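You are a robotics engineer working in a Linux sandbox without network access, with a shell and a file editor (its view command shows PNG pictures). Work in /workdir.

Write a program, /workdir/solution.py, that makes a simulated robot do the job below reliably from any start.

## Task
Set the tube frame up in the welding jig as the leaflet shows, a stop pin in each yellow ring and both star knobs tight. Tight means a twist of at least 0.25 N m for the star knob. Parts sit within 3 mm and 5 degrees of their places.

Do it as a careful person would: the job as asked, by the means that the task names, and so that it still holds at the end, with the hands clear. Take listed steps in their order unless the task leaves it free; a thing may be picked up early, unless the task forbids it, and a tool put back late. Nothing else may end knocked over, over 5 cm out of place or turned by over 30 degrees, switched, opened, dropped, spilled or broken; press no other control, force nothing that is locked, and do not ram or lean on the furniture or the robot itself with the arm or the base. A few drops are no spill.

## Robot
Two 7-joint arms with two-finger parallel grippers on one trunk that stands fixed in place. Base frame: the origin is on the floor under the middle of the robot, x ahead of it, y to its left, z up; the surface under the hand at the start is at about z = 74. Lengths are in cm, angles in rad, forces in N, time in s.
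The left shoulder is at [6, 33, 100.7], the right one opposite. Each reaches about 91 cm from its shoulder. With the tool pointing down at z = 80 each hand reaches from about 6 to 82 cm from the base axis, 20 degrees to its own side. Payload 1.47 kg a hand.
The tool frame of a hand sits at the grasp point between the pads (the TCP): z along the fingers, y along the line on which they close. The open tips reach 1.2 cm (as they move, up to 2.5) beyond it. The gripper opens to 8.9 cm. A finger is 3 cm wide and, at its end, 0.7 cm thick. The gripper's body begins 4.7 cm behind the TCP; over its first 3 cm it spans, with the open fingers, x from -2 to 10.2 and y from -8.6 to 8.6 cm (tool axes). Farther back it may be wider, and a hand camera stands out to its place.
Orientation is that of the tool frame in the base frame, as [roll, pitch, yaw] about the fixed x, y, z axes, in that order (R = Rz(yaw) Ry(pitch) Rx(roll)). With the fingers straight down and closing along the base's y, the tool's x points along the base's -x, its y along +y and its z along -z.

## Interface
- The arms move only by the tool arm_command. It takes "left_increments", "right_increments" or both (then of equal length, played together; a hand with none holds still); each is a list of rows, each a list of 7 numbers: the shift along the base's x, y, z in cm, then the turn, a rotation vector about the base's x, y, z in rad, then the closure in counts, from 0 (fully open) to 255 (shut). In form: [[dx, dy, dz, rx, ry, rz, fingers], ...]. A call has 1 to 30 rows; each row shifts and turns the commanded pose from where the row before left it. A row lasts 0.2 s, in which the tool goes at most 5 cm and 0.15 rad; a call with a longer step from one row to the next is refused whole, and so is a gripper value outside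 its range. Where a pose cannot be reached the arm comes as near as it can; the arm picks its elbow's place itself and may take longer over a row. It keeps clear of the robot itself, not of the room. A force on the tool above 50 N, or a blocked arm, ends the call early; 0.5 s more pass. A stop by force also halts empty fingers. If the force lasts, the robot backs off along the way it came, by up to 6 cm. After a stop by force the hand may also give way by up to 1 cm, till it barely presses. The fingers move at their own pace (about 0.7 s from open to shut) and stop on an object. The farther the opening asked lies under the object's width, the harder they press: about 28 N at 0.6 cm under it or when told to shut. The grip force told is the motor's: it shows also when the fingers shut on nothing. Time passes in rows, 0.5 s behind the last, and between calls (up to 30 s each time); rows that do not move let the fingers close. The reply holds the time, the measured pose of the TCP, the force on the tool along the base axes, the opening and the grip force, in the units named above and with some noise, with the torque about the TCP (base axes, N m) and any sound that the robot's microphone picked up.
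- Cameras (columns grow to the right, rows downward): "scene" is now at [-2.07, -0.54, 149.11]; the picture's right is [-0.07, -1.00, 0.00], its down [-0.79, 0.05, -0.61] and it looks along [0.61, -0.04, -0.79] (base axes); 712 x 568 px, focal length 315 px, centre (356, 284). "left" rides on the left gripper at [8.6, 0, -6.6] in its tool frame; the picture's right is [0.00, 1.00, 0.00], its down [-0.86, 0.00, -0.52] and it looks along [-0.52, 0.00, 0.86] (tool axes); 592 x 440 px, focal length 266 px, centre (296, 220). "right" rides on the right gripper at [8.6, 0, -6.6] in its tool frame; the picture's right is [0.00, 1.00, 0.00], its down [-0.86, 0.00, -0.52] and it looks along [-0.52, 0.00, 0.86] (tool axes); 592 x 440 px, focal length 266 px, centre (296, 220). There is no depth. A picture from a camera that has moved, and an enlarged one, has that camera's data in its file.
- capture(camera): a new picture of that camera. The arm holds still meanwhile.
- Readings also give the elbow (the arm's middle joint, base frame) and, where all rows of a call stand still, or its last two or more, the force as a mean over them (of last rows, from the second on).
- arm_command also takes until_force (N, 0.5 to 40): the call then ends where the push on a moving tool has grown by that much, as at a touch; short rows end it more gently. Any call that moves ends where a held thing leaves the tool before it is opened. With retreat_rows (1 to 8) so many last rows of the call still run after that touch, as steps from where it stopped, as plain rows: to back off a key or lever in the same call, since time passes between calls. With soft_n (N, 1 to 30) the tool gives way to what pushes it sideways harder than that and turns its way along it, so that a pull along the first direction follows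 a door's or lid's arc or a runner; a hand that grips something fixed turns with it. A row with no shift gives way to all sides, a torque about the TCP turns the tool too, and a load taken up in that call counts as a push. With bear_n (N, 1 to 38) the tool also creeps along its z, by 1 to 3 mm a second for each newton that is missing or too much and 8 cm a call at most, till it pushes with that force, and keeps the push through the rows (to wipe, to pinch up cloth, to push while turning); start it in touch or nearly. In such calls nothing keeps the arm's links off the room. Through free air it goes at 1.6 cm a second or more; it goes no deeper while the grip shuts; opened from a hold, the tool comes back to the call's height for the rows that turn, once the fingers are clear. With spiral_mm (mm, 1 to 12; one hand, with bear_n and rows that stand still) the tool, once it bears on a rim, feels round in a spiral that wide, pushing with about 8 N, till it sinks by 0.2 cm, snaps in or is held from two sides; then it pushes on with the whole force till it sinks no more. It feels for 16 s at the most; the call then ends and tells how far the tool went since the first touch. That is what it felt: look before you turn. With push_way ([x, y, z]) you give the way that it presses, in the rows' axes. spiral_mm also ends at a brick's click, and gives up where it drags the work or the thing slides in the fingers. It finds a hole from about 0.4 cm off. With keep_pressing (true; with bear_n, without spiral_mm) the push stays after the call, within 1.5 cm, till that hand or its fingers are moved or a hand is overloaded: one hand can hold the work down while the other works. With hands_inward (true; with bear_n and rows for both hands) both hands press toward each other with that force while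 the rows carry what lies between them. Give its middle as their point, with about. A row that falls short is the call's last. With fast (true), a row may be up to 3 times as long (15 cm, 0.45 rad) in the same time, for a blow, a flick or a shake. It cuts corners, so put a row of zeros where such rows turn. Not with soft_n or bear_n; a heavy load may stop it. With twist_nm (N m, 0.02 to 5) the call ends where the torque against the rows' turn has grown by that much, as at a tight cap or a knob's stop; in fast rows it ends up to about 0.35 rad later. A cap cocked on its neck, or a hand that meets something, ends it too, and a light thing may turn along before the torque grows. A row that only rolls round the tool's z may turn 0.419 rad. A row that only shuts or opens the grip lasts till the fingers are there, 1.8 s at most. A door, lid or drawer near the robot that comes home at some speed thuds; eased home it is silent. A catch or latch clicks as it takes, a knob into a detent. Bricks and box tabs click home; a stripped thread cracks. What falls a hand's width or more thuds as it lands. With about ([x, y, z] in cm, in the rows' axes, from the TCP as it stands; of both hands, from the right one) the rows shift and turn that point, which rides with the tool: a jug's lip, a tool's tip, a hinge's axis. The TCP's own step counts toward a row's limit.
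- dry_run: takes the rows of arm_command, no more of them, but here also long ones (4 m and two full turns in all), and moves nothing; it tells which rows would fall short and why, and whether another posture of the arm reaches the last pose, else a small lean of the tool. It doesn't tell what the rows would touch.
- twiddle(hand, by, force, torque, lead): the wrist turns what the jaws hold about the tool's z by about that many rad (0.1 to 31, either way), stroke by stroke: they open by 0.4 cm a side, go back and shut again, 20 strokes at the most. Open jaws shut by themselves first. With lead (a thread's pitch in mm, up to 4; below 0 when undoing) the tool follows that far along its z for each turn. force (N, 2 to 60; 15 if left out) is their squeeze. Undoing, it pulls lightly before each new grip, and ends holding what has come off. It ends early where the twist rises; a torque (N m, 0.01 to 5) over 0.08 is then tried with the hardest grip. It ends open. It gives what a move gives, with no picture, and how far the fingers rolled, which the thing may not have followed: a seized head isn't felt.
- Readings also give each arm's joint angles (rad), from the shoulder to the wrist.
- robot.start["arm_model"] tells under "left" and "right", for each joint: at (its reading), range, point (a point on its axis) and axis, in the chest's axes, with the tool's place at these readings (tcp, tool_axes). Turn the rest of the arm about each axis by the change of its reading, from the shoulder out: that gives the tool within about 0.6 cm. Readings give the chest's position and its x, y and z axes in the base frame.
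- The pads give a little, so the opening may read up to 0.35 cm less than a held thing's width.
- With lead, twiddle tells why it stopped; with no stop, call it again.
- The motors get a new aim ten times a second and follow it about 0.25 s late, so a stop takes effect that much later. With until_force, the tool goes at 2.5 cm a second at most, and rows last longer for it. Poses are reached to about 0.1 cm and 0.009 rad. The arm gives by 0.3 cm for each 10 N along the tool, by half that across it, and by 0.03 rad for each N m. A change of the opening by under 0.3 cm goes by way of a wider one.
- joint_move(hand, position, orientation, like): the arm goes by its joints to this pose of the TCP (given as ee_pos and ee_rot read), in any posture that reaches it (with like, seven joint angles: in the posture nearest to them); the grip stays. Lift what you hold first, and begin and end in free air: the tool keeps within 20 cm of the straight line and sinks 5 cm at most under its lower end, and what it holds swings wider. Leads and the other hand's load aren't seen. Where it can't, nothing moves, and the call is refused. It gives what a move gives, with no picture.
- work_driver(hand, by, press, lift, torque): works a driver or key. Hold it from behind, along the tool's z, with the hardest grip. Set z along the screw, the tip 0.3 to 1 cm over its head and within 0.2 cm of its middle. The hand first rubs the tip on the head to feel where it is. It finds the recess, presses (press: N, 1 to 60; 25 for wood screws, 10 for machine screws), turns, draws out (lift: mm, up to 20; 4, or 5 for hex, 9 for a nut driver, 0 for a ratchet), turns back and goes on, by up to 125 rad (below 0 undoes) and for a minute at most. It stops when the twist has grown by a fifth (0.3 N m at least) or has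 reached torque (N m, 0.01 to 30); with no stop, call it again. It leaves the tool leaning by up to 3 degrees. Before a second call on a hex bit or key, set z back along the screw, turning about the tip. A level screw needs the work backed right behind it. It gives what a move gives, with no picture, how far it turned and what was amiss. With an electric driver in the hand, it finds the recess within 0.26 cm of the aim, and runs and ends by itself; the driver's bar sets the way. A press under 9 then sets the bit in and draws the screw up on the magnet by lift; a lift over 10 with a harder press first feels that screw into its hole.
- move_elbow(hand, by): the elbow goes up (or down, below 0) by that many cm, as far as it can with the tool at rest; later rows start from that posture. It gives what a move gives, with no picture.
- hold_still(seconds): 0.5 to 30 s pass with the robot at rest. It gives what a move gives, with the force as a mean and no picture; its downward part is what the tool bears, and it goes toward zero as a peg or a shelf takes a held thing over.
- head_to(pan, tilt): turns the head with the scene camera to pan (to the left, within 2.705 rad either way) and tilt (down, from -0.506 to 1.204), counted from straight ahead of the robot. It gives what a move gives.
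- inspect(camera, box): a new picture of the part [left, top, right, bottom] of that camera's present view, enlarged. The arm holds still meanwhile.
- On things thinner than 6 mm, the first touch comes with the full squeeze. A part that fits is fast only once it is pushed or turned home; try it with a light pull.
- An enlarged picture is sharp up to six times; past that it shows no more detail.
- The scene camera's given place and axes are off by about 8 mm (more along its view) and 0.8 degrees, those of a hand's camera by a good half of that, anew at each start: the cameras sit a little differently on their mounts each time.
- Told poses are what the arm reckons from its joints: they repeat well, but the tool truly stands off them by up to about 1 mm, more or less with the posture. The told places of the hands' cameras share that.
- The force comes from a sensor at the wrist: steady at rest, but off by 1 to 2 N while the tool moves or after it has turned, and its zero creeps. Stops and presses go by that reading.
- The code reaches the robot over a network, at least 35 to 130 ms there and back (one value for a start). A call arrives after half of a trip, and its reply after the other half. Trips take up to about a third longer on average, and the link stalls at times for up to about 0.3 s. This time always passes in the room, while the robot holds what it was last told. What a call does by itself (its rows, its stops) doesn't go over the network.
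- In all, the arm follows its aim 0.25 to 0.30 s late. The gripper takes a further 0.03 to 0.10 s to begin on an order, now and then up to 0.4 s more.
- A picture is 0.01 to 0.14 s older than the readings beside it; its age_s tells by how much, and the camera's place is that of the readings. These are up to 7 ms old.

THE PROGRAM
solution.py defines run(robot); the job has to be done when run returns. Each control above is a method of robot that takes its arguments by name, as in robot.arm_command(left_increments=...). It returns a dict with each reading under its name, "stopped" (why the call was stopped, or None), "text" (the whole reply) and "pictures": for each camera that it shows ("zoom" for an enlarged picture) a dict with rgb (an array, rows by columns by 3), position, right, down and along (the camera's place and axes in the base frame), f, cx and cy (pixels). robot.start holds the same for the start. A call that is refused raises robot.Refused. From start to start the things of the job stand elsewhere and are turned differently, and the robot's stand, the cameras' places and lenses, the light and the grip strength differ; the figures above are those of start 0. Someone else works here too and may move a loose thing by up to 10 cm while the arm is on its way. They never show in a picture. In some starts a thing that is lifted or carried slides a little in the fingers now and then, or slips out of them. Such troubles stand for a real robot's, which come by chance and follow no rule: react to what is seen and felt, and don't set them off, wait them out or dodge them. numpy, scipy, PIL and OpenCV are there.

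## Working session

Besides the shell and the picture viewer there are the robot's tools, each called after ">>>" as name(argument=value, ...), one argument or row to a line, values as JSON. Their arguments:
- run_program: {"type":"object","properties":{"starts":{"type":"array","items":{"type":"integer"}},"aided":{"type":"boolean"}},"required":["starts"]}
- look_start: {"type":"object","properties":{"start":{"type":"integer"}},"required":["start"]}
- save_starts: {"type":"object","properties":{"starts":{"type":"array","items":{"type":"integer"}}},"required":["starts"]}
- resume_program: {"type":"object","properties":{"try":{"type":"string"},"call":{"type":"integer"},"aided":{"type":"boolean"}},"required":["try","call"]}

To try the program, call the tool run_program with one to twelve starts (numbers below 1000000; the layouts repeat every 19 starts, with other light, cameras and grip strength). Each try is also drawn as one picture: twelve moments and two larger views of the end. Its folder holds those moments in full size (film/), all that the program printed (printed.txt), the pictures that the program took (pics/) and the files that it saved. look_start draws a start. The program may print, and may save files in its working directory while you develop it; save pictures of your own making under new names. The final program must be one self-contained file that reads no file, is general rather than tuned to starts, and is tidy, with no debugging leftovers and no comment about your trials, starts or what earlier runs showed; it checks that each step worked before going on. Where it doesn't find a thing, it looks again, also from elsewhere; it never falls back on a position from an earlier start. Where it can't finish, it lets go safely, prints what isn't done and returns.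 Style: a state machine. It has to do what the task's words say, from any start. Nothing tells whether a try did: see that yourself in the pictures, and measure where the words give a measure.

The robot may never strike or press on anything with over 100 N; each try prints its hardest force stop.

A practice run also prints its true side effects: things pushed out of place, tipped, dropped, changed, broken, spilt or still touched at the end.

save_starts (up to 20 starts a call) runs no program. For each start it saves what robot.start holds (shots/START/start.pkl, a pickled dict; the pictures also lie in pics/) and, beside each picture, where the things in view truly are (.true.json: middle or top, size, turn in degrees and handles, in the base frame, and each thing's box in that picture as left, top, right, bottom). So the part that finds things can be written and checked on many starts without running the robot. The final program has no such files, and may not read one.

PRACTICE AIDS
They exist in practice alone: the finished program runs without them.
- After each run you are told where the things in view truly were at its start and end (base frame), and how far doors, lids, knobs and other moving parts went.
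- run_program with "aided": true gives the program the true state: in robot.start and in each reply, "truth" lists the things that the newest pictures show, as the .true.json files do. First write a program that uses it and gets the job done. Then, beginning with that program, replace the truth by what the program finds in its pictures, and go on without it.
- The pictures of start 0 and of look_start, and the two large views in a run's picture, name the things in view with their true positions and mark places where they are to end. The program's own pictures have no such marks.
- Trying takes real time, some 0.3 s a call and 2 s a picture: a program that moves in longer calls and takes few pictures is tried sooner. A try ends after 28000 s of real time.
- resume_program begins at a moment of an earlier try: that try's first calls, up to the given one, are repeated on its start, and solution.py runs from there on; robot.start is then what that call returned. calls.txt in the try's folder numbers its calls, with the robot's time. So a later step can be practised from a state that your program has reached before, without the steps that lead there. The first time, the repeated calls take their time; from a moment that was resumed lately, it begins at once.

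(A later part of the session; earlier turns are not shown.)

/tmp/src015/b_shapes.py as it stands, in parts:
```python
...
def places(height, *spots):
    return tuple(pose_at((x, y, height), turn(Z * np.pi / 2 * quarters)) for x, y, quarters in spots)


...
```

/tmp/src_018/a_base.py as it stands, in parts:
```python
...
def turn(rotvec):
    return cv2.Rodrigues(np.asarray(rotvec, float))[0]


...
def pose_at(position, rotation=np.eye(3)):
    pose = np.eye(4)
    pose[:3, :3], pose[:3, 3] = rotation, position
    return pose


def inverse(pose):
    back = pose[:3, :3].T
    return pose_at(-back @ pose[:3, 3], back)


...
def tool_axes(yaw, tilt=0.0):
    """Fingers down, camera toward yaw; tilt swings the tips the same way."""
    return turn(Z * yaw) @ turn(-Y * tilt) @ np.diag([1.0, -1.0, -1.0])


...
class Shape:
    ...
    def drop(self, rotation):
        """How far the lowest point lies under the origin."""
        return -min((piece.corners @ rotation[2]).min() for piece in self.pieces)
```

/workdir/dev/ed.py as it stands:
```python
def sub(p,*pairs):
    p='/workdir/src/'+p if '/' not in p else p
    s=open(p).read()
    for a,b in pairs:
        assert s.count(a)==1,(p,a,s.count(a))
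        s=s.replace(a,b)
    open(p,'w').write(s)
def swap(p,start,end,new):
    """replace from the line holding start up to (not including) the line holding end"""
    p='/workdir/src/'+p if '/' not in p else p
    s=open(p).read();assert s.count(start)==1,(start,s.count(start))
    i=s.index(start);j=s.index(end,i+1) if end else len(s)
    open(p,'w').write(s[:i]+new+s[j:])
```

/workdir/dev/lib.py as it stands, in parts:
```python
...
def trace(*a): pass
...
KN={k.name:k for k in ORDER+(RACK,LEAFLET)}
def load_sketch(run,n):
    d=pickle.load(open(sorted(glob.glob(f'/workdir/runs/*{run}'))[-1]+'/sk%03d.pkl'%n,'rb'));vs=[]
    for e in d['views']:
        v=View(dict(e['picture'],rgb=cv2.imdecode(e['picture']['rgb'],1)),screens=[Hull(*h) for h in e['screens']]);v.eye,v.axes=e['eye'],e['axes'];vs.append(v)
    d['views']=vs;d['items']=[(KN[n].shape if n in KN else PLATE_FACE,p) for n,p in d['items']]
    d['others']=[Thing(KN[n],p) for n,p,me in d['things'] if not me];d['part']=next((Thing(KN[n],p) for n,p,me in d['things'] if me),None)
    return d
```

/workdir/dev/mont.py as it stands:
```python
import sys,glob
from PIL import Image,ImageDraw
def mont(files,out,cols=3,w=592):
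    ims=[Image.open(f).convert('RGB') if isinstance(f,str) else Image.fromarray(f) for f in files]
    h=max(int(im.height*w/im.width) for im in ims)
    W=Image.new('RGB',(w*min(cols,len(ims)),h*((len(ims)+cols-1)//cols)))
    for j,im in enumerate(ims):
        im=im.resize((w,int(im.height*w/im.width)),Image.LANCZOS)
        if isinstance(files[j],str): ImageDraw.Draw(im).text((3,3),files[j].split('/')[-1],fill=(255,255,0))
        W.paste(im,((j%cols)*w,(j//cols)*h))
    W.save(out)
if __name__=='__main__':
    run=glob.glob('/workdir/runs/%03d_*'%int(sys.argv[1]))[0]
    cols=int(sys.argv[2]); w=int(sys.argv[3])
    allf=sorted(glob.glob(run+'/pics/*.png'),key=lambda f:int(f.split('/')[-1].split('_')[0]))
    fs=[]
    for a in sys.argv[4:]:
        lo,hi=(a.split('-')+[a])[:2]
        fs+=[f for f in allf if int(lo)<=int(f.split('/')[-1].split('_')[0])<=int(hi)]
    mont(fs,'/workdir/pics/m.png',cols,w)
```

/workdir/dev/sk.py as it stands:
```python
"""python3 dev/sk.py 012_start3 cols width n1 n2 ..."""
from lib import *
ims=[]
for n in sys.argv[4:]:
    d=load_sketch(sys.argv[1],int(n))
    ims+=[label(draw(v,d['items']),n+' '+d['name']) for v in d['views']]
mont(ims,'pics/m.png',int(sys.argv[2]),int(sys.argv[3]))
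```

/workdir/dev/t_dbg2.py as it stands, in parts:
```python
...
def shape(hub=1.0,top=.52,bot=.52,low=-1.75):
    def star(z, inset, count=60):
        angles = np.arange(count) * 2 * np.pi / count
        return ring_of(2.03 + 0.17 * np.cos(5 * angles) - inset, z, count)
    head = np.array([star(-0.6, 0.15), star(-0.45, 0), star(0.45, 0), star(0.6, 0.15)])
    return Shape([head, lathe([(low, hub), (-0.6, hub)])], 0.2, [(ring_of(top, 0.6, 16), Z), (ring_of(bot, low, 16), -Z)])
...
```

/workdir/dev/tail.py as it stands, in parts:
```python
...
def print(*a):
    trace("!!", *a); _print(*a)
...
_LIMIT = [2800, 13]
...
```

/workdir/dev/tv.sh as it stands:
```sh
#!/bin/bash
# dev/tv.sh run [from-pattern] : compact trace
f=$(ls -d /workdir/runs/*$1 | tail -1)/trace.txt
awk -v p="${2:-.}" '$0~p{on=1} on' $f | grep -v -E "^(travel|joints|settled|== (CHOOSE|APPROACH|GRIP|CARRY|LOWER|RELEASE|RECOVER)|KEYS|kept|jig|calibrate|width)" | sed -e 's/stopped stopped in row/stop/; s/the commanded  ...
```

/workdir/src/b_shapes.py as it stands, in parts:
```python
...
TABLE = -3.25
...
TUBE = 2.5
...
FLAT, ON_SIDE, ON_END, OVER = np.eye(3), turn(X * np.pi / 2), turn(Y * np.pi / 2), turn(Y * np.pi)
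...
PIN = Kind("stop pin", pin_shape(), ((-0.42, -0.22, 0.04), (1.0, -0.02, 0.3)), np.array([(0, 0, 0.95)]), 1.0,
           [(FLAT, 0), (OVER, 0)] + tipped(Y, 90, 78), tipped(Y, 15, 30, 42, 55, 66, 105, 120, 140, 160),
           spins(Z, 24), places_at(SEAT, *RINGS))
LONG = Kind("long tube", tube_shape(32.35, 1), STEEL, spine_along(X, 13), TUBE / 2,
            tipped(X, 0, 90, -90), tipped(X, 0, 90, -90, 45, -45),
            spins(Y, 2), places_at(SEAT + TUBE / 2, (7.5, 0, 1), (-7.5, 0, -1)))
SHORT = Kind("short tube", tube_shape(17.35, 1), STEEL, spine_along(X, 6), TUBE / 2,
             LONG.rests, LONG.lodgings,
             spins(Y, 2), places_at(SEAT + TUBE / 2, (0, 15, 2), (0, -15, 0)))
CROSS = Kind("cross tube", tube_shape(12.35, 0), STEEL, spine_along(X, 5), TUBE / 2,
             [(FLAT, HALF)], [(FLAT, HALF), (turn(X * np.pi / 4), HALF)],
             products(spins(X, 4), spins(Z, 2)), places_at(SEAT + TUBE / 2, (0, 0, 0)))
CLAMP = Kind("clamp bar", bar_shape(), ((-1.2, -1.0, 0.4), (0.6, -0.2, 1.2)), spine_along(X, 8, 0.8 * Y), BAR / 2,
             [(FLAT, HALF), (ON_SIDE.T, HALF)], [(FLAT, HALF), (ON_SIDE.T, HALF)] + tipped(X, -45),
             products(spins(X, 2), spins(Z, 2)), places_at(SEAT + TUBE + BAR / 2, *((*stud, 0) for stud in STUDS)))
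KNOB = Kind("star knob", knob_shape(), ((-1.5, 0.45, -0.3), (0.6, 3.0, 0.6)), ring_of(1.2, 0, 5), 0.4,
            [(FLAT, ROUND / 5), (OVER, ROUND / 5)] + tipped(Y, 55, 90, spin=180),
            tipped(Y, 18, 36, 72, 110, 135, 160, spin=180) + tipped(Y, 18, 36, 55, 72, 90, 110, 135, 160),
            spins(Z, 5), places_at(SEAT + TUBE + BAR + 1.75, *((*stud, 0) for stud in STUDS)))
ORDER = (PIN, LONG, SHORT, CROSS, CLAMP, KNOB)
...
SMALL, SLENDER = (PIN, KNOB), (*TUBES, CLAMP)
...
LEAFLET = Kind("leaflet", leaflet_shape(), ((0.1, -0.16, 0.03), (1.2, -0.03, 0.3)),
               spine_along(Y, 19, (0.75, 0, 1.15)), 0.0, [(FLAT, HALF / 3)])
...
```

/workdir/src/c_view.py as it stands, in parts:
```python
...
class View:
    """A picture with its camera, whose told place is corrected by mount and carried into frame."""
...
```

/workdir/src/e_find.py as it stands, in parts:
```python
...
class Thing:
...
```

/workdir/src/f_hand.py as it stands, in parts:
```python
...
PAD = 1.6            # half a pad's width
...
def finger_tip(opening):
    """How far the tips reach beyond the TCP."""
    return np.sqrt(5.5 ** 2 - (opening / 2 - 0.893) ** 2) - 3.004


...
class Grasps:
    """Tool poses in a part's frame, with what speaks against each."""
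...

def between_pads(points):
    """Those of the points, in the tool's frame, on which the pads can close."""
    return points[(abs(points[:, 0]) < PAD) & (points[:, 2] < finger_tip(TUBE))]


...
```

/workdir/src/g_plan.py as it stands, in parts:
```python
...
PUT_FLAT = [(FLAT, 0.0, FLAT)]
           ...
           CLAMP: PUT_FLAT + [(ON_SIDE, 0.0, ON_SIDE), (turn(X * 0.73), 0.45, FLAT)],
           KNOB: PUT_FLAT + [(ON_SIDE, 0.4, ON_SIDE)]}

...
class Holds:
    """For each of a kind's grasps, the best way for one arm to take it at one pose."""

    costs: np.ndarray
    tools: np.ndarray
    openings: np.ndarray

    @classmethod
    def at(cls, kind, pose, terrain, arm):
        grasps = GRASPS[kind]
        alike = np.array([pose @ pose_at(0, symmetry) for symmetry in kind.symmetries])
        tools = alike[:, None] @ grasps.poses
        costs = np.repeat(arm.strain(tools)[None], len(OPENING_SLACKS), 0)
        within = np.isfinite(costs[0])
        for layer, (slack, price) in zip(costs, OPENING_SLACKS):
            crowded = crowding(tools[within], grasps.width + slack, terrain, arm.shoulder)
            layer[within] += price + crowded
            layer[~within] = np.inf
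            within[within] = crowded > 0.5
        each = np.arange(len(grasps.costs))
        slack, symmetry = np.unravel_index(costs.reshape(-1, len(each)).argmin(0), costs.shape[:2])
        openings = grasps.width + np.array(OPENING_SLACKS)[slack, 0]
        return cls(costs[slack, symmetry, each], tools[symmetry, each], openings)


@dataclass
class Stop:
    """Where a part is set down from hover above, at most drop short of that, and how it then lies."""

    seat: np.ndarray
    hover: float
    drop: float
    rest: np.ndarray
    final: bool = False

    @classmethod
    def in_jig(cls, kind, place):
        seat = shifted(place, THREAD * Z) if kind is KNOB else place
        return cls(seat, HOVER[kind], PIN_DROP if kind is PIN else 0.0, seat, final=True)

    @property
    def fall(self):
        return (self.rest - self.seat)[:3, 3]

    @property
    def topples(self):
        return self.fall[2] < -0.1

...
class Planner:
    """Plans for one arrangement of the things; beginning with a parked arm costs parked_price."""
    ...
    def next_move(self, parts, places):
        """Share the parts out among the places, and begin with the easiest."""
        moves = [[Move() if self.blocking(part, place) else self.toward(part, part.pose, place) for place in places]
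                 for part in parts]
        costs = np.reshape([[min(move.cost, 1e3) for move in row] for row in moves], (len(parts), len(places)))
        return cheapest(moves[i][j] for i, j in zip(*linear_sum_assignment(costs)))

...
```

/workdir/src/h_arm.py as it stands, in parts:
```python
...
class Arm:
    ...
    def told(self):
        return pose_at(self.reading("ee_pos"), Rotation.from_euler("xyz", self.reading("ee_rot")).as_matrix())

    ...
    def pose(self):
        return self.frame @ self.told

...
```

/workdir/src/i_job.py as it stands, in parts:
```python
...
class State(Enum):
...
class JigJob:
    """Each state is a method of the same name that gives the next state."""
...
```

```bash
cd /workdir && cat > dev/t_rest.py <<'E'
"""every resting pose of every kind on the free bench: is there a chain to its place?  run:n"""
from lib import *
cv2.setNumThreads(1)
class A:
    def __init__(s,n,y): s.name=n;s.shoulder=np.array([-55.5,y+(33 if n=='L' else -33),23.45]);s.parked=False
    def strain(s,t): return strain(t,s.shoulder)
y=float(sys.argv[1]);kinds=[KN[k.replace('_',' ')] for k in sys.argv[2:]] or ORDER
arms=[A(n,y) for n in 'LR']
for kind in kinds:
    base=[Thing(LEAFLET,pose_at((20,0,TABLE)))]+[Thing(k,p) for k in ORDER[:ORDER.index(kind)] for p in k.places]
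    for (rest,period),yaw,last in itertools.product(kind.rests,(0.3,1.9,3.5),(0,len(kind.places)-1) if kind is not PIN else (0,4)):
        part=Thing(kind,pose_at((-22,4,TABLE+kind.shape.drop(rest)),turn(Z*yaw)@rest) if kind in SMALL else pose_at((-5,-40,TABLE+kind.shape.drop(rest)),turn(Z*yaw)@rest))
        others=base+[Thing(kind,p) for i,p in enumerate(kind.places) if i!=last]
        txt='';used=[];t0=time.time()
        for step in range(5):
            m=Planner(others+[part],arms,used).next_move([part],[kind.places[last]])
            if m.cost==np.inf: txt+=' STUCK';break
            lean=lambda T:np.degrees(np.arccos(-T[2,2]))
            txt+=' | %s %.1f lean %.0f>%.0f'%(m.arm.name,m.cost,lean(m.pick),lean(m.put))
            if m.stop.final: break
            txt+=' z%.2f'%m.stop.rest[2,2]
            used.append(m.stop);part=Thing(kind,m.stop.rest)
        print(kind.name,rest[:,2],yaw,last,txt,'%.0fs'%(time.time()-t0),flush=True)
E
python3 dev/t_rest.py 5.5 star_knob
```

```text
star knob [0. 0. 1.] 0.3 0  | R 0.0 lean 0>0 1s
star knob [0. 0. 1.] 0.3 1  | R 0.0 lean 0>0 0s
star knob [0. 0. 1.] 1.9 0  | R 0.0 lean 0>0 1s
star knob [0. 0. 1.] 1.9 1  | L 0.0 lean 0>0 1s
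star knob [0. 0. 1.] 3.5 0  | R 0.0 lean 0>0 0s
star knob [0. 0. 1.] 3.5 1  | L 0.0 lean 0>0 0s
star knob [ 0.  0. -1.] 0.3 0  STUCK 1s
star knob [ 0.  0. -1.] 0.3 1  STUCK 1s
star knob [ 0.  0. -1.] 1.9 0  STUCK 1s
star knob [ 0.  0. -1.] 1.9 1  STUCK 1s
star knob [ 0.  0. -1.] 3.5 0  STUCK 1s
star knob [ 0.  0. -1.] 3.5 1  STUCK 1s
star knob [0.82 0.   0.57] 0.3 0  | R 4.4 lean 5>55 0s
star knob [0.82 0.   0.57] 0.3 1  | L 4.3 lean 22>33 0s
star knob [0.82 0.   0.57] 1.9 0  | R 3.5 lean 20>35 0s
star knob [0.82 0.   0.57] 1.9 1  | R 3.6 lean 20>35 0s
star knob [0.82 0.   0.57] 3.5 0  | L 3.8 lean 20>35 0s
star knob [0.82 0.   0.57] 3.5 1  | L 3.8 lean 20>35 0s
star knob [1. 0. 0.] 0.3 0  | R 7.7 lean 45>45 2s
star knob [1. 0. 0.] 0.3 1  | L 7.6 lean 45>45 2s
star knob [1. 0. 0.] 1.9 0  | R 6.0 lean 29>62 2s
star knob [1. 0. 0.] 1.9 1  | R 5.9 lean 29>62 2s
star knob [1. 0. 0.] 3.5 0  | L 6.3 lean 29>62 2s
star knob [1. 0. 0.] 3.5 1  | L 6.3 lean 29>62 1s
```

```bash
cd /workdir && (python3 dev/t_rest.py 5.5 stop_pin clamp_bar > /tmp/a.txt &); python3 dev/t_rest.py 5.5 long_tube short_tube cross_tube; sleep 20; cat /tmp/a.txt
```

```text
long tube [0. 0. 1.] 0.3 0  | R 0.3 lean 0>0 0s
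long tube [0. 0. 1.] 0.3 1  | R 0.5 lean 0>0 0s
long tube [0. 0. 1.] 1.9 0  | R 0.7 lean 0>0 0s
long tube [0. 0. 1.] 1.9 1  | R 0.2 lean 0>0 0s
long tube [0. 0. 1.] 3.5 0  | R 0.6 lean 0>0 0s
long tube [0. 0. 1.] 3.5 1  | R 0.1 lean 0>0 0s
long tube [ 0. -1.  0.] 0.3 0  | R 20.5 lean 0>55 z1.00 | R 0.6 lean 0>0 2s
long tube [ 0. -1.  0.] 0.3 1  | R 20.0 lean 0>55 z1.00 | R 0.1 lean 0>0 3s
long tube [ 0. -1.  0.] 1.9 0  | R 20.6 lean 0>55 z1.00 | R 0.6 lean 0>0 3s
long tube [ 0. -1.  0.] 1.9 1  | R 20.1 lean 0>55 z1.00 | R 0.1 lean 0>0 3s
long tube [ 0. -1.  0.] 3.5 0  | R 20.5 lean 0>55 z1.00 | R 0.6 lean 0>0 2s
long tube [ 0. -1.  0.] 3.5 1  | R 20.0 lean 0>55 z1.00 | R 0.1 lean 0>0 2s
long tube [0. 1. 0.] 0.3 0  | R 19.8 lean 0>55 z1.00 | R 0.3 lean 0>0 2s
long tube [0. 1. 0.] 0.3 1  | R 19.8 lean 0>55 z1.00 | L 0.3 lean 0>0 2s
long tube [0. 1. 0.] 1.9 0  | R 19.9 lean 0>55 z1.00 | R 0.3 lean 0>0 2s
long tube [0. 1. 0.] 1.9 1  | R 19.9 lean 0>55 z1.00 | L 0.3 lean 0>0 2s
long tube [0. 1. 0.] 3.5 0  | R 19.8 lean 0>55 z1.00 | R 0.3 lean 0>0 2s
long tube [0. 1. 0.] 3.5 1  | R 19.8 lean 0>55 z1.00 | L 0.3 lean 0>0 2s
short tube [0. 0. 1.] 0.3 0  | R 1.2 lean 15>15 0s
short tube [0. 0. 1.] 0.3 1  | R 0.3 lean 0>0 0s
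short tube [0. 0. 1.] 1.9 0  | R 0.7 lean 15>15 0s
short tube [0. 0. 1.] 1.9 1  | R 0.8 lean 0>0 0s
short tube [0. 0. 1.] 3.5 0  | R 0.7 lean 15>15 0s
short tube [0. 0. 1.] 3.5 1  | R 1.0 lean 0>0 0s
short tube [ 0. -1.  0.] 0.3 0  | R 20.2 lean 0>55 z1.00 | L 0.6 lean 0>0 2s
short tube [ 0. -1.  0.] 0.3 1  | R 20.0 lean 0>55 z1.00 | R 0.4 lean 0>0 2s
short tube [ 0. -1.  0.] 1.9 0  | R 20.3 lean 0>55 z1.00 | L 0.6 lean 0>0 3s
short tube [ 0. -1.  0.] 1.9 1  | R 20.0 lean 0>55 z1.00 | R 0.4 lean 0>0 3s
short tube [ 0. -1.  0.] 3.5 0  | R 20.2 lean 0>55 z1.00 | L 0.6 lean 0>0 2s
short tube [ 0. -1.  0.] 3.5 1  | R 20.0 lean 0>55 z1.00 | R 0.4 lean 0>0 2s
short tube [0. 1. 0.] 0.3 0  | R 20.0 lean 0>55 z1.00 | L 0.4 lean 0>0 2s
short tube [0. 1. 0.] 0.3 1  | R 19.8 lean 0>55 z1.00 | R 0.3 lean 0>0 2s
short tube [0. 1. 0.] 1.9 0  | R 20.0 lean 0>55 z1.00 | L 0.4 lean 0>0 2s
short tube [0. 1. 0.] 1.9 1  | R 19.9 lean 0>55 z1.00 | R 0.3 lean 0>0 2s
short tube [0. 1. 0.] 3.5 0  | R 20.0 lean 0>55 z1.00 | L 0.4 lean 0>0 2s
short tube [0. 1. 0.] 3.5 1  | R 19.8 lean 0>55 z1.00 | R 0.3 lean 0>0 2s
cross tube [0. 0. 1.] 0.3 0  | R 1.5 lean 0>0 0s
cross tube [0. 0. 1.] 0.3 0  | R 1.5 lean 0>0 0s
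cross tube [0. 0. 1.] 1.9 0  | R 1.5 lean 0>0 0s
cross tube [0. 0. 1.] 1.9 0  | R 1.5 lean 0>0 0s
cross tube [0. 0. 1.] 3.5 0  | R 1.5 lean 0>0 0s
cross tube [0. 0. 1.] 3.5 0  | R 1.5 lean 0>0 0s
stop pin [0. 0. 1.] 0.3 0  | R 0.0 lean 0>0 1s
stop pin [0. 0. 1.] 0.3 4  | R 0.1 lean 0>0 1s
stop pin [0. 0. 1.] 1.9 0  | R 0.0 lean 0>0 1s
stop pin [0. 0. 1.] 1.9 4  | R 0.1 lean 0>0 1s
stop pin [0. 0. 1.] 3.5 0  | R 0.0 lean 0>0 1s
stop pin [0. 0. 1.] 3.5 4  | R 0.1 lean 0>0 1s
stop pin [ 0.  0. -1.] 0.3 0  | L 16.7 lean 60>30 z0.00 | R 8.5 lean 38>52 z1.00 | R 0.0 lean 0>0 6s
stop pin [ 0.  0. -1.] 0.3 4  | L 16.8 lean 60>30 z0.00 | R 8.6 lean 38>52 z1.00 | R 0.1 lean 0>0 6s
stop pin [ 0.  0. -1.] 1.9 0  | L 16.7 lean 60>30 z0.00 | R 8.5 lean 38>52 z1.00 | R 0.0 lean 0>0 6s
stop pin [ 0.  0. -1.] 1.9 4  | L 16.8 lean 60>30 z0.00 | R 8.6 lean 38>52 z1.00 | R 0.1 lean 0>0 6s
stop pin [ 0.  0. -1.] 3.5 0  | L 16.7 lean 60>30 z0.00 | R 8.5 lean 38>52 z1.00 | R 0.0 lean 0>0 6s
stop pin [ 0.  0. -1.] 3.5 4  | L 16.8 lean 60>30 z0.00 | R 8.6 lean 38>52 z1.00 | R 0.1 lean 0>0 6s
stop pin [1. 0. 0.] 0.3 0  | L 9.7 lean 52>38 z1.00 | R 0.0 lean 0>0 3s
stop pin [1. 0. 0.] 0.3 4  | L 9.7 lean 52>38 z1.00 | R 0.1 lean 0>0 3s
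stop pin [1. 0. 0.] 1.9 0  | R 8.2 lean 60>30 z1.00 | R 0.0 lean 0>0 3s
stop pin [1. 0. 0.] 1.9 4  | R 8.3 lean 60>30 z1.00 | R 0.1 lean 0>0 3s
stop pin [1. 0. 0.] 3.5 0  | L 9.2 lean 30>60 z1.00 | R 0.0 lean 0>0 3s
stop pin [1. 0. 0.] 3.5 4  | L 9.2 lean 30>60 z1.00 | R 0.1 lean 0>0 3s
stop pin [0.98 0.   0.21] 0.3 0  | R 4.9 lean 18>60 2s
stop pin [0.98 0.   0.21] 0.3 4  | R 5.8 lean 18>60 3s
stop pin [0.98 0.   0.21] 1.9 0  | R 4.7 lean 18>60 3s
stop pin [0.98 0.   0.21] 1.9 4  | R 5.2 lean 63>15 3s
stop pin [0.98 0.   0.21] 3.5 0  | R 6.5 lean 18>60 3s
```

```bash
cd /workdir && tail -13 /tmp/a.txt; cat > /tmp/e.py <<'E'
import sys;sys.path.insert(0,'dev')
from ed import *
swap('f_hand.py','''    @classmethod
    def listed(''','''def between_pads''','''    @classmethod
    def listed(cls, entries, width):
        """From (tool axes, point of the part, its place across the pad, its depth behind the tips, cost)."""
        poses = [pose_at(point, axes) @ pose_at((-across, 0, depth - finger_tip(width)))
                 for axes, point, across, depth, _ in entries]
        return cls(np.array(poses), np.array([entry[-1] for entry in entries]), width)


def round_grasps(yaws, tilts, point):
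    seats = [(0, 1.1), (0, 0.7), (0, 0.35)]
    seats += [(side * across, depth) for side in (1, -1)
              for across, depth in ((0.5, 0.9), (0.4, 0.35), (0.8, 0.5), (1.25, 0.7))]
    return [(tool_axes(yaw, tilt), point, across, depth,
             abs(across) + 2 * (1.1 - depth) ** 2 + 4 * abs(np.sin(2 * yaw)))
            for yaw in np.radians(yaws) for tilt in np.radians(tilts) for across, depth in seats]


def long_grasps(offsets, lows, rolls=()):
    """Across a tube or bar, with the pads' lowest corner so low under its middle; rolled ones from its sides."""
    holds = list(itertools.product([0], np.radians([-30, -15, 0, 15, 25, 35, 45, 55]), offsets, lows))
    holds += itertools.product(np.radians(rolls), np.radians([0, 15, 35, 50]), offsets[:5], (0.3, -0.3))
    return [(turn(X * roll) @ tool_axes(yaw, tilt), offset * X, 0,
             (low - PAD * abs(np.sin(tilt))) / np.cos(tilt), (offset / 4) ** 2 + 4 * (lows[0] - low))
            for yaw in (0, np.pi) for roll, tilt, offset, low in holds]


def knob_grasps():
    """Between a lobe and a flat; upside down, the head lies so low that only the pads' corners get at it."""
    usual = round_grasps([90, -90, 78, -78, 102, -102],
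                         [-45, -33, -15, 0, 15, 25, 35, 45, 55, 62, 90, -90, 123, 135, -135], 0 * Z)
    return usual + [(tool_axes(0, np.radians(tilt)), (0.45, 0, 0.37), -PAD, 0, 3.0) for tilt in (-120, -125, -130)]


GRASPS = {
    PIN: Grasps.listed(round_grasps([0], [*range(-135, 136, 15), 22, 37, 52, -38, -52, 78, -78, 128], 0.6 * Z), 2.4),
    LONG: Grasps.listed(long_grasps([0, 2.5, -2.5, 5, -5, 7.5, -7.5, 9.7, -9.7], [0.9, 0.3, -0.25], [90, -90]), TUBE),
    SHORT: Grasps.listed(long_grasps([0, 1.5, -1.5, 3, -3, 4.5, -4.5], [0.9, 0.3, -0.25], [90, -90]), TUBE),
    CROSS: Grasps.listed(long_grasps([0, 1.7, 3.4, 4.3], [0.9, 0.3, -0.25]), TUBE),
    CLAMP: Grasps.listed(long_grasps([0, 2, 4, 7], [0.36], [90]), TUBE),
    KNOB: Grasps.listed(knob_grasps(), 4.3),
}


''')
sub('g_plan.py',('''           KNOB: PUT_FLAT + [(ON_SIDE, 0.4, ON_SIDE)]}''','''           KNOB: PUT_FLAT + [(on_rim, 0.4, on_rim) for on_rim in (ON_SIDE, ON_END.T)]}'''))
E
python3 /tmp/e.py; python3 dev/t_rest.py 5.5 star_knob | sed -n 7,24p; grep -l "^move star knob.*False" runs/*/trace.txt; grep -h -A22 "^move star knob.*False" runs/*/trace.txt | grep -v -E "^(travel|joints|settled|==|jig)" | cut -c1-150
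```

```text
stop pin [0.98 0.   0.21] 3.5 4  | L 7.0 lean 18>60 z1.00 | R 0.1 lean 0>0 4s
clamp bar [0. 0. 1.] 0.3 0  | R 0.3 lean 0>0 0s
clamp bar [0. 0. 1.] 0.3 1  | R 0.4 lean 0>0 0s
clamp bar [0. 0. 1.] 1.9 0  | R 0.4 lean 0>0 0s
clamp bar [0. 0. 1.] 1.9 1  | R 0.4 lean 0>0 0s
clamp bar [0. 0. 1.] 3.5 0  | R 0.3 lean 0>0 0s
clamp bar [0. 0. 1.] 3.5 1  | R 0.4 lean 0>0 0s
clamp bar [0. 1. 0.] 0.3 0  | R 15.7 lean 0>48 z1.00 | R 0.3 lean 0>0 1s
clamp bar [0. 1. 0.] 0.3 1  | R 15.7 lean 0>48 z1.00 | R 0.3 lean 0>0 1s
clamp bar [0. 1. 0.] 1.9 0  | R 15.7 lean 0>48 z1.00 | R 0.3 lean 0>0 1s
clamp bar [0. 1. 0.] 1.9 1  | R 15.7 lean 0>48 z1.00 | R 0.3 lean 0>0 1s
clamp bar [0. 1. 0.] 3.5 0  | R 15.7 lean 0>48 z1.00 | R 0.3 lean 0>0 1s
clamp bar [0. 1. 0.] 3.5 1  | R 15.7 lean 0>48 z1.00 | R 0.3 lean 0>0 1s
star knob [ 0.  0. -1.] 0.3 0  | R 15.6 lean 55>35 z0.00 | L 5.9 lean 35>55 6s
star knob [ 0.  0. -1.] 0.3 1  | R 15.5 lean 55>35 z0.00 | L 5.9 lean 29>62 6s
star knob [ 0.  0. -1.] 1.9 0  | R 16.8 lean 55>35 z0.00 | L 5.9 lean 35>55 6s
star knob [ 0.  0. -1.] 1.9 1  | R 16.7 lean 55>35 z0.00 | L 5.9 lean 29>62 5s
star knob [ 0.  0. -1.] 3.5 0  | L 15.4 lean 55>35 z0.00 | R 5.9 lean 29>62 5s
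star knob [ 0.  0. -1.] 3.5 1  | L 15.4 lean 55>35 z0.00 | R 5.8 lean 29>62 5s
star knob [0.82 0.   0.57] 0.3 0  | R 4.4 lean 5>55 0s
star knob [0.82 0.   0.57] 0.3 1  | L 4.3 lean 22>33 0s
star knob [0.82 0.   0.57] 1.9 0  | R 3.5 lean 20>35 0s
star knob [0.82 0.   0.57] 1.9 1  | R 3.6 lean 20>35 0s
star knob [0.82 0.   0.57] 3.5 0  | L 3.8 lean 20>35 0s
star knob [0.82 0.   0.57] 3.5 1  | L 3.8 lean 20>35 0s
star knob [1. 0. 0.] 0.3 0  | R 7.7 lean 45>45 3s
star knob [1. 0. 0.] 0.3 1  | L 7.6 lean 45>45 3s
star knob [1. 0. 0.] 1.9 0  | R 6.0 lean 29>62 2s
star knob [1. 0. 0.] 1.9 1  | R 5.9 lean 29>62 2s
star knob [1. 0. 0.] 3.5 0  | L 6.3 lean 29>62 2s
star knob [1. 0. 0.] 3.5 1  | L 6.3 lean 29>62 2s
runs/018_start26/trace.txt
move star knob left 15.94 False [0.99 10.14 1.98] [0.20 -0.75 0.64] to [-20.00 0.00 -1.12] [0.00 -1.00 0.00]
examined [-0.04 -0.04 -0.01 1.93 2.14 0.97] 0.78 0.52 0.90
sketch 85 examine
grip 16.75 (5.20 5.90) [-1.94 0.63 -0.33] [-0.19 -0.20 -0.96] [0.00 0.47 -0.88]
width 4.29 [-0.10 0.30 0.30] [0.04 0.10 -0.02 -0.37 0.02 0.10]
hold [0.01 -0.00 0.01 0.49 1.78 -0.26] 0.76 0.51 1.09
hold [0.01 -0.00 -0.01 0.51 4.03 -0.26] 0.78 0.52 1.09
hold [0.01 -0.00 -0.01 0.49 4.61 -0.26] 0.78 0.52 1.09
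sketch 86 hold
stopped stopped in row 9 (left hand): the force on the tool changed by as much as was asked; the commanded pose now lies on the row's line, as far alo
```

```bash
cd /workdir && cat > dev/mk_resume.py <<'E'
"""python3 dev/mk_resume.py run n : writes dev/x_resume.py, which takes over that run's calibration and the placed things of sketch n"""
from lib import *
r,n=sys.argv[1],int(sys.argv[2])
D=sorted(glob.glob(f'/workdir/runs/*{r}'))[-1]
L=open(D+'/trace.txt').read().split('\n');views={'left':[],'right':[]};arm=None
for l in L:
    w=l.split()
    if w and w[0] in('move','pluck'): arm=w[3]
    if w and w[0]=='sketch' and w[2]=='examine' and len(views[arm])<8:
        d=load_sketch(r,int(w[1]))
        if len(d['views'])==1: views[arm].append(d['views'][0])
cal={}
for a,vs in views.items():
    fr=lambda x:pose_at(x[6:9],turn(Z*x[9]))
    def res(x):
        o=[View(v.picture,x[:6],fr(x)) for v in vs]
        return np.concatenate([np.r_[p.eye-v.eye,30*(p.axes-v.axes).ravel()] for p,v in zip(o,vs)])
    s=least_squares(res,np.r_[np.zeros(6),-61,0,-77,0]);print(a,len(vs),s.x,abs(s.fun).max(),np.linalg.svd(s.jac)[1].min())
    cal[a]=(s.x[:6].tolist(),fr(s.x).tolist())
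d=load_sketch(r,n);v=load_sketch(r,1)['views'][0];t=View(v.picture)
head=(pose_at(v.eye,v.axes.T)@inverse(pose_at(t.eye,t.axes.T))).tolist()
things=[(t.kind.name,t.pose.tolist()) for t in d['others']+[d['part']] if t and t.placed]
open('/workdir/dev/x_resume.py','w').write(f'''
def _calibrate(self):
    cal={cal!r}
    for arm in self.arms:
        arm.mount=np.array(cal[arm.name][0]);arm.frame=arm.usual_frame=np.array(cal[arm.name][1])
        arm.parked=arm.told[2,3]>118
    self.head.frame=np.array({head!r})
    self.things=[Thing({{k.name:k for k in ORDER}}[n],np.array(p)) for n,p in {things!r}]
    self.calibrated=True
    return State.SURVEY
JigJob.calibrate=_calibrate
_LIMIT[0]=500
''')
E
python3 dev/mk_resume.py 022_start38 71; python3 dev/build.py dev/x_resume.py; awk '{print}' runs/022_start38/calls.txt | grep -n -E " (99[3-9]|100[01]|1069|107[05])\.[0-9]" | cut -c1-110 | head -30
```

```text
left 8 [ -0.08  -0.18   0.62  -0.     0.     0.   -61.51   5.51 -77.27   0.  ] 2.1316282072803006e-14 0.43537395920202887
right 8 [ -0.71  -0.18  -0.41  -0.    -0.01  -0.01 -61.46   5.52 -77.21  -0.  ] 1.4210854715202004e-14 0.009896887552880408
2290 lines
ATTR? capture 2271
514:514 993.6 s arm_command
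515:515 993.7 s inspect
516:516 993.8 s inspect
517:517 999.1 s arm_command
518:518 1001.0 s joint_move
519:519 1001.1 s inspect
520:520 1001.1 s inspect
521:521 1001.2 s inspect
522:522 1001.3 s inspect
523:523 1001.3 s inspect
524:524 1001.4 s inspect
525:525 1001.4 s inspect
526:526 1001.5 s inspect
542:542 1069.9 s arm_command
544:544 1075.2 s joint_move
545:545 1075.2 s inspect
546:546 1075.3 s inspect
547:547 1075.4 s inspect
548:548 1075.4 s inspect
549:549 1075.5 s inspect
550:550 1075.6 s inspect
551:551 1075.6 s inspect
552:552 1075.7 s inspect
```

>>> resume_program(
  try="022_start38",
  call=518,
)

```text
start 38: the program ran to its end; ended at 1501 s after 98 calls; force stops 0; side effects: none; picture: runs/023_start38/film.png
truly, at the start (base frame, cm): stop pin middle [42.5, 5.5, 76.0], turned 10.0 degrees; stop pin middle [37.1, 14.6, 76.0], turned -99.0 degrees; stop pin middle [70.5, 38.0, 76.0], turned -51.0 degrees; stop pin middle [37.8, 24.3, 76.0], turned -113.0 degrees; stop pin middle [59.5, 17.4, 76.0], turned 120.0 degrees; stop pin middle [88.6, 20.1, 76.0], turned 47.0 degrees; stop pin middle [36.9, 1.4, 76.0], turned -2.0 degrees; stop pin middle [51.4, 16.6, 75.2], turned -180.0 degrees; stop pin middle [81.4, 25.4, 76.0], turned -40.0 degrees; stop pin middle [76.1, 2.1, 76.0], turned 140.0 degrees; long mitred tube middle [54.8, -30.9, 75.2], turned 4.0 degrees; short mitred tube middle [56.9, -43.5, 75.2], turned 16.0 degrees; clamp bar middle [57.5, 32.5, 74.6], turned -90.0 degrees; long mitred tube middle [64.6, -36.4, 75.2], turned 0.0 degrees; short mitred tube middle [51.6, -56.7, 75.2], turned -130.0 degrees; clamp bar middle [44.7, 44.3, 74.6], turned -157.0 degrees
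truly, at the end (base frame, cm): stop pin middle [51.5, -18.0, 77.0], turned -19.0 degrees; stop pin middle [66.5, -23.0, 77.0], turned -154.0 degrees; stop pin middle [66.5, 12.1, 77.0], turned -48.0 degrees; stop pin middle [51.5, 7.0, 77.0], turned -122.0 degrees; stop pin middle [61.5, -3.0, 77.0], turned 154.0 degrees; stop pin middle [56.5, 12.1, 77.0], turned -11.0 degrees; stop pin middle [61.5, -8.0, 77.0], turned 2.0 degrees; stop pin middle [56.5, -23.0, 77.0], turned 100.0 degrees; long mitred tube middle [54.0, -5.5, 78.4], turned -90.0 degrees; short mitred tube middle [61.6, -20.4, 78.4], turned 0.0 degrees; clamp bar middle [61.5, 2.0, 80.3], turned -90.0 degrees; long mitred tube middle [69.0, -5.4, 78.4], turned 90.0 degrees; short mitred tube middle [61.6, 9.5, 78.4], turned 180.0 degrees; clamp bar middle [61.5, -13.0, 80.3], turned -90.0 degrees; square-cut tube middle [61.4, -5.4, 78.4], turned -180.0 degrees; star knob middle [61.5, 2.0, 82.1], turned -37.0 degrees
real 493 clock 1500.7 moves 4
```

```bash
cd /workdir && W=140 dev/tv.sh 023_start38 | head -60; python3 dev/sk.py 023_start38 4 400 2 3 4 5
```

```text
== CALIBRATE 1001.00
== SURVEY 1001.00
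lost
sketch 1 survey
found (leaflet [19.82 -0.75 -3.25] 1.00 0.72) (pin rack [-1.49 29.08 -0.35] 1.00 0.68) (star knob [-7.07 51.40 -2.65] -1.00 0.93)
move star knob left 15.53 False [-7.07 51.40 -2.65] [0 0 -1.00] to [-20 6.00 -1.32] [0 1.00 0]
examined [-0.08 -0.04 0 0 0 0.01] 0.89 0.59 1.00
sketch 2 examine
grip 15.23 (5.90 5.90) [0.45 -1.39 -2.29] [0 0.82 -0.57] [0 0.57 -0.82]
hold [0.13 -0.02 0.01 -4.63 -1.24 2.46] 0.69 0.46 1.63
hold [0.01 -0.01 0.12 -4.64 -1.59 2.18] 0.74 0.49 1.70
hold [0.01 -0.01 0.12 -4.63 -1.60 2.18] 0.74 0.49 1.70
sketch 3 hold
hold [0.01 0 0 -0.38 0.93 -0.18] 0.75 0.50 1.72
hold [0.02 0 0 -0.40 1.04 -0.20] 0.75 0.50 1.72
hold [0.02 0 0 -0.41 1.06 -0.19] 0.75 0.50 1.72
sketch 4 hold
stop 11 (left hand): force  [0.10 -0.40 0.10] [0.02 -0.06 0.41 0 0 0]
lowered star knob 0 stay -0.20 [0.10 -0.40 0.10] [0.02 -0.06 0.21 0.26 0.01 -0.11]
move star knob right 6.20 True [-20 6.00 -1.32] [0 1.00 0] to [0 -7.50 6.10] [0 0 1.00]
examined [0.01 0.03 0.28 1.33 0.22 0.92] 0.84 0.56 2.00
sketch 5 examine
grip 5.50 (5.90 5.90) [0.23 -1.08 0.59] [0.10 -0.45 -0.89] [-0.18 0.86 -0.47]
hold [0.02 -0.01 -0.02 1.55 -1.46 -0.83] 0.86 0.57 1.58
hold [0.02 -0.01 -0.02 1.51 -2.09 -0.80] 0.87 0.58 1.57
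hold [0.02 -0.01 -0.02 1.52 -2.13 -0.81] 0.86 0.58 1.57
sketch 6 hold
lowered star knob 0 stay -0.20 [-2.90 -1.50 5.80] [0.02 0 0.14 0.04 0.14 0.09]
rests star knob [0 0.01 0.10 0 0 0.71] 0.82 0.55 1.74
sketch 7 rests
== TIGHTEN 1102.00
knob [-0.01 -0.01 0 0 0 2.51] 0.85
sketch 8 knob
twiddle None 19.02 [-0.04 7.56 7.37] [-0.41 0.72 0.09]
twiddle None 15.71 [-0.04 7.60 7.10] [-0.39 0.71 0.09]
twiddle the twist at the wrist rose to the torque asked for 3.18 [-0.02 7.53 6.99] [0 0.03 0.01]
knob [0.01 0 -0.77 0 0 -0.65] 0.85
sketch 9 knob
== TIGHTEN 1289.30
knob [0.01 0 0.01 0 0 0] 0.80
sketch 10 knob
twiddle None 19.02 [0.01 -7.53 7.33] [0.04 0.11 0]
twiddle None 11.83 [-0.04 -7.54 7.16] [0.15 0.12 0]
twiddle the twist at the wrist rose to the torque asked for 7.75 [0.01 -7.52 6.94] [-0.03 0.04 -0.02]
knob [0 0.01 -0.75 0 0 0.61] 0.80
sketch 11 knob
== SURVEY 1495.60
lost
sketch 12 survey
found (leaflet [19.82 -0.75 -3.25] 1.00 0.72) (pin rack [-1.49 29.08 -0.35] 1.00 0.68)
== FINISH 1500.70
```

View /workdir/pics/m.png

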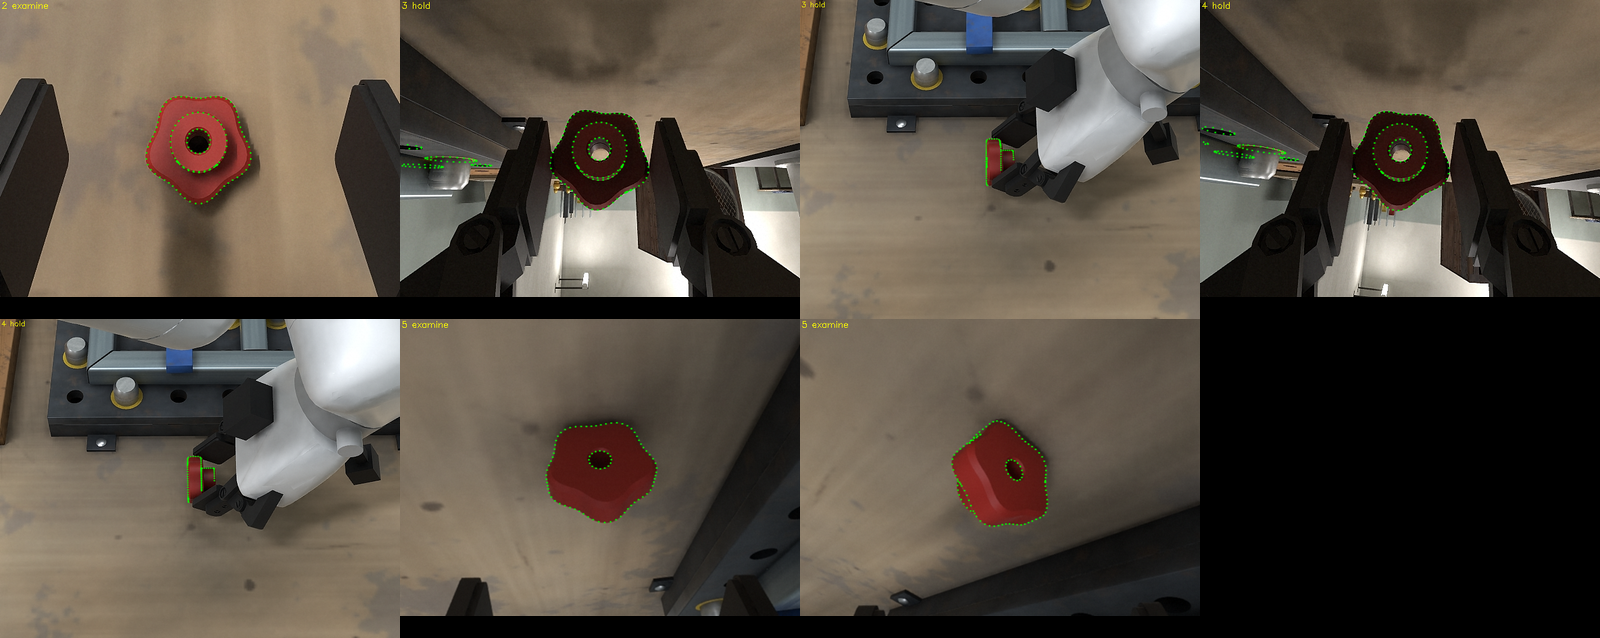

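```bash
cd /workdir && grep ^width runs/023_start38/trace.txt | cut -c1-40; for s in 39 40 47; do echo --$s; W=130 dev/tv.sh 022_start$s | grep -v -E "^(hold|sketch|lost|found)" | grep -B4 -A3 -E "shut to|not where"; done; cat dev/t_stat.py | head -30
```

```text
width 4.53 [0.00 0.00 0.00] [0.04 0.03 -
width 4.47 [-0.40 -0.20 0.20] [0.06 0.00
--39
move stop pin right 0.30 True [-18.78 23.47 -1.10] [0 0 1.00] to [5.00 -17.50 -0.10] [0 0 1.00]
doubtful 0.13 0.08
around [-18.78 23.47 -1.10]
examined [0.41 0.10 0 0 0 0] 0.13 0.08 1.00
!! approach: the stop pin is not where it was seen
== SURVEY 241.10
move stop pin left 0.79 True [10.73 41.72 -1.10] [0 0 1.00] to [0 2.50 -0.10] [0 0 1.00]
examined [-0.04 -0.02 0 0 0 0] 0.65 0.43 1.00
--40
rests stop pin [0 0 0.03 0 0 0] 0.75 0.50 1.58
move stop pin right 0 True [-24.82 31.84 -1.10] [0 0 1.00] to [10 -12.50 -0.10] [0 0 1.00]
examined [-0.04 -0.04 0 0 0 0] 0.68 0.45 1.00
grip 0 (4.00 4.00) [0 0 1.99] [0 0 -1.00] [0 0 -1.00]
!! grip: the fingers shut to 0.0 cm, which is not the stop pin
== SURVEY 210
move stop pin left 0.30 True [-17.16 40.89 -1.10] [0 0 1.00] to [-10 12.50 -0.10] [0 0 1.00]
examined [-0.01 0.04 0 0 0 0] 0.71 0.48 1.00
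--47
rests stop pin [0 0 0.03 0 0 0] 0.69 0.46 1.38
move stop pin left 0.59 True [14.55 30.11 -1.10] [0 0 1.00] to [5.00 17.50 -0.10] [0 0 1.00]
examined [-0.07 -0.01 0 0 0 0] 0.75 0.50 1.00
grip 0.59 (4.00 4.00) [-0.46 0 2.33] [0.26 0 -0.97] [0.25 -0.07 -0.97]
!! grip: the fingers shut to 0.0 cm, which is not the stop pin
== SURVEY 282.90
move stop pin left 1.45 True [20.09 30.09 -1.10] [0 0 1.00] to [0 -2.50 -0.10] [0 0 1.00]
examined [-0.05 -0.02 0 0 0 0] 0.72 0.48 1.00
import glob,re,collections,numpy as np
S=collections.defaultdict(list)
for f in sorted(glob.glob('/workdir/runs/01[6-9]*/trace.txt')+glob.glob('/workdir/runs/0[2-9]*/trace.txt')):
    k=None
    for l in open(f):
        m=re.match(r'(move|pluck) (\w+ \w+) .*?\[(.*?)\] \[(.*?)\]',l)
        if m:
            p=np.array(m[3].split(),float);a=np.array(m[4].split(),float)
            k=m[2]+(' tilted' if abs(a[2])<.999 and m[2] in('stop pin','star knob') else '')+(' jig' if abs(p[0])<12.5 and abs(p[1])<20 else '')
        if l.startswith('examined') and k: S[k].append(float(l.split(']')[1].split()[0]))
for k in sorted(S):
    v=np.sort(S[k]);print(k,len(v),v[:12],np.percentile(v,[25,50,100]).round(2))
```

```bash
cd /workdir && python3 - <<'E'
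import glob,re,collections,numpy as np
S=collections.defaultdict(list)
for f in sorted(glob.glob('/workdir/runs/01[4-9]*/trace.txt')+glob.glob('/workdir/runs/0[2-9]*/trace.txt')):
    k=None
    for l in open(f):
        m=re.match(r'(move|pluck) (\w+ \w+) ',l)
        if m: k=m[1]+' '+m[2]
        if l.startswith('width') and k and k[0]=='m': S[k].append(float(l.split()[1]))
for k in sorted(S):
    v=np.sort(S[k]);print(k,len(v),v[:9],np.median(v),v[-9:])
E
```

```text
move clamp bar 114 [1.19 1.2  2.47 2.47 2.47 2.47 2.47 2.48 2.48] 2.48 [2.52 2.52 2.52 2.52 2.52 2.52 2.53 2.53 2.54]
move cross tube 88 [0.   2.47 2.47 2.48 2.48 2.48 2.48 2.48 2.48] 2.5 [2.53 2.53 2.53 2.53 2.53 2.53 2.53 2.53 2.53]
move long tube 166 [2.47 2.47 2.47 2.47 2.47 2.48 2.48 2.48 2.48] 2.48 [2.53 2.53 2.53 2.53 2.53 2.54 2.54 3.28 3.31]
move short tube 144 [2.47 2.47 2.47 2.47 2.47 2.47 2.47 2.47 2.48] 2.48 [2.53 2.53 2.53 2.53 2.53 2.54 2.54 3.26 3.29]
move star knob 112 [4.27 4.27 4.27 4.27 4.27 4.28 4.28 4.28 4.28] 4.28 [4.47 4.48 4.48 4.48 4.49 4.49 4.49 4.49 4.53]
move stop pin 794 [0.  0.  0.  0.  0.  0.  0.  0.  2.3] 2.37 [2.42 2.42 2.42 2.42 2.42 2.42 2.42 2.42 2.42]
```

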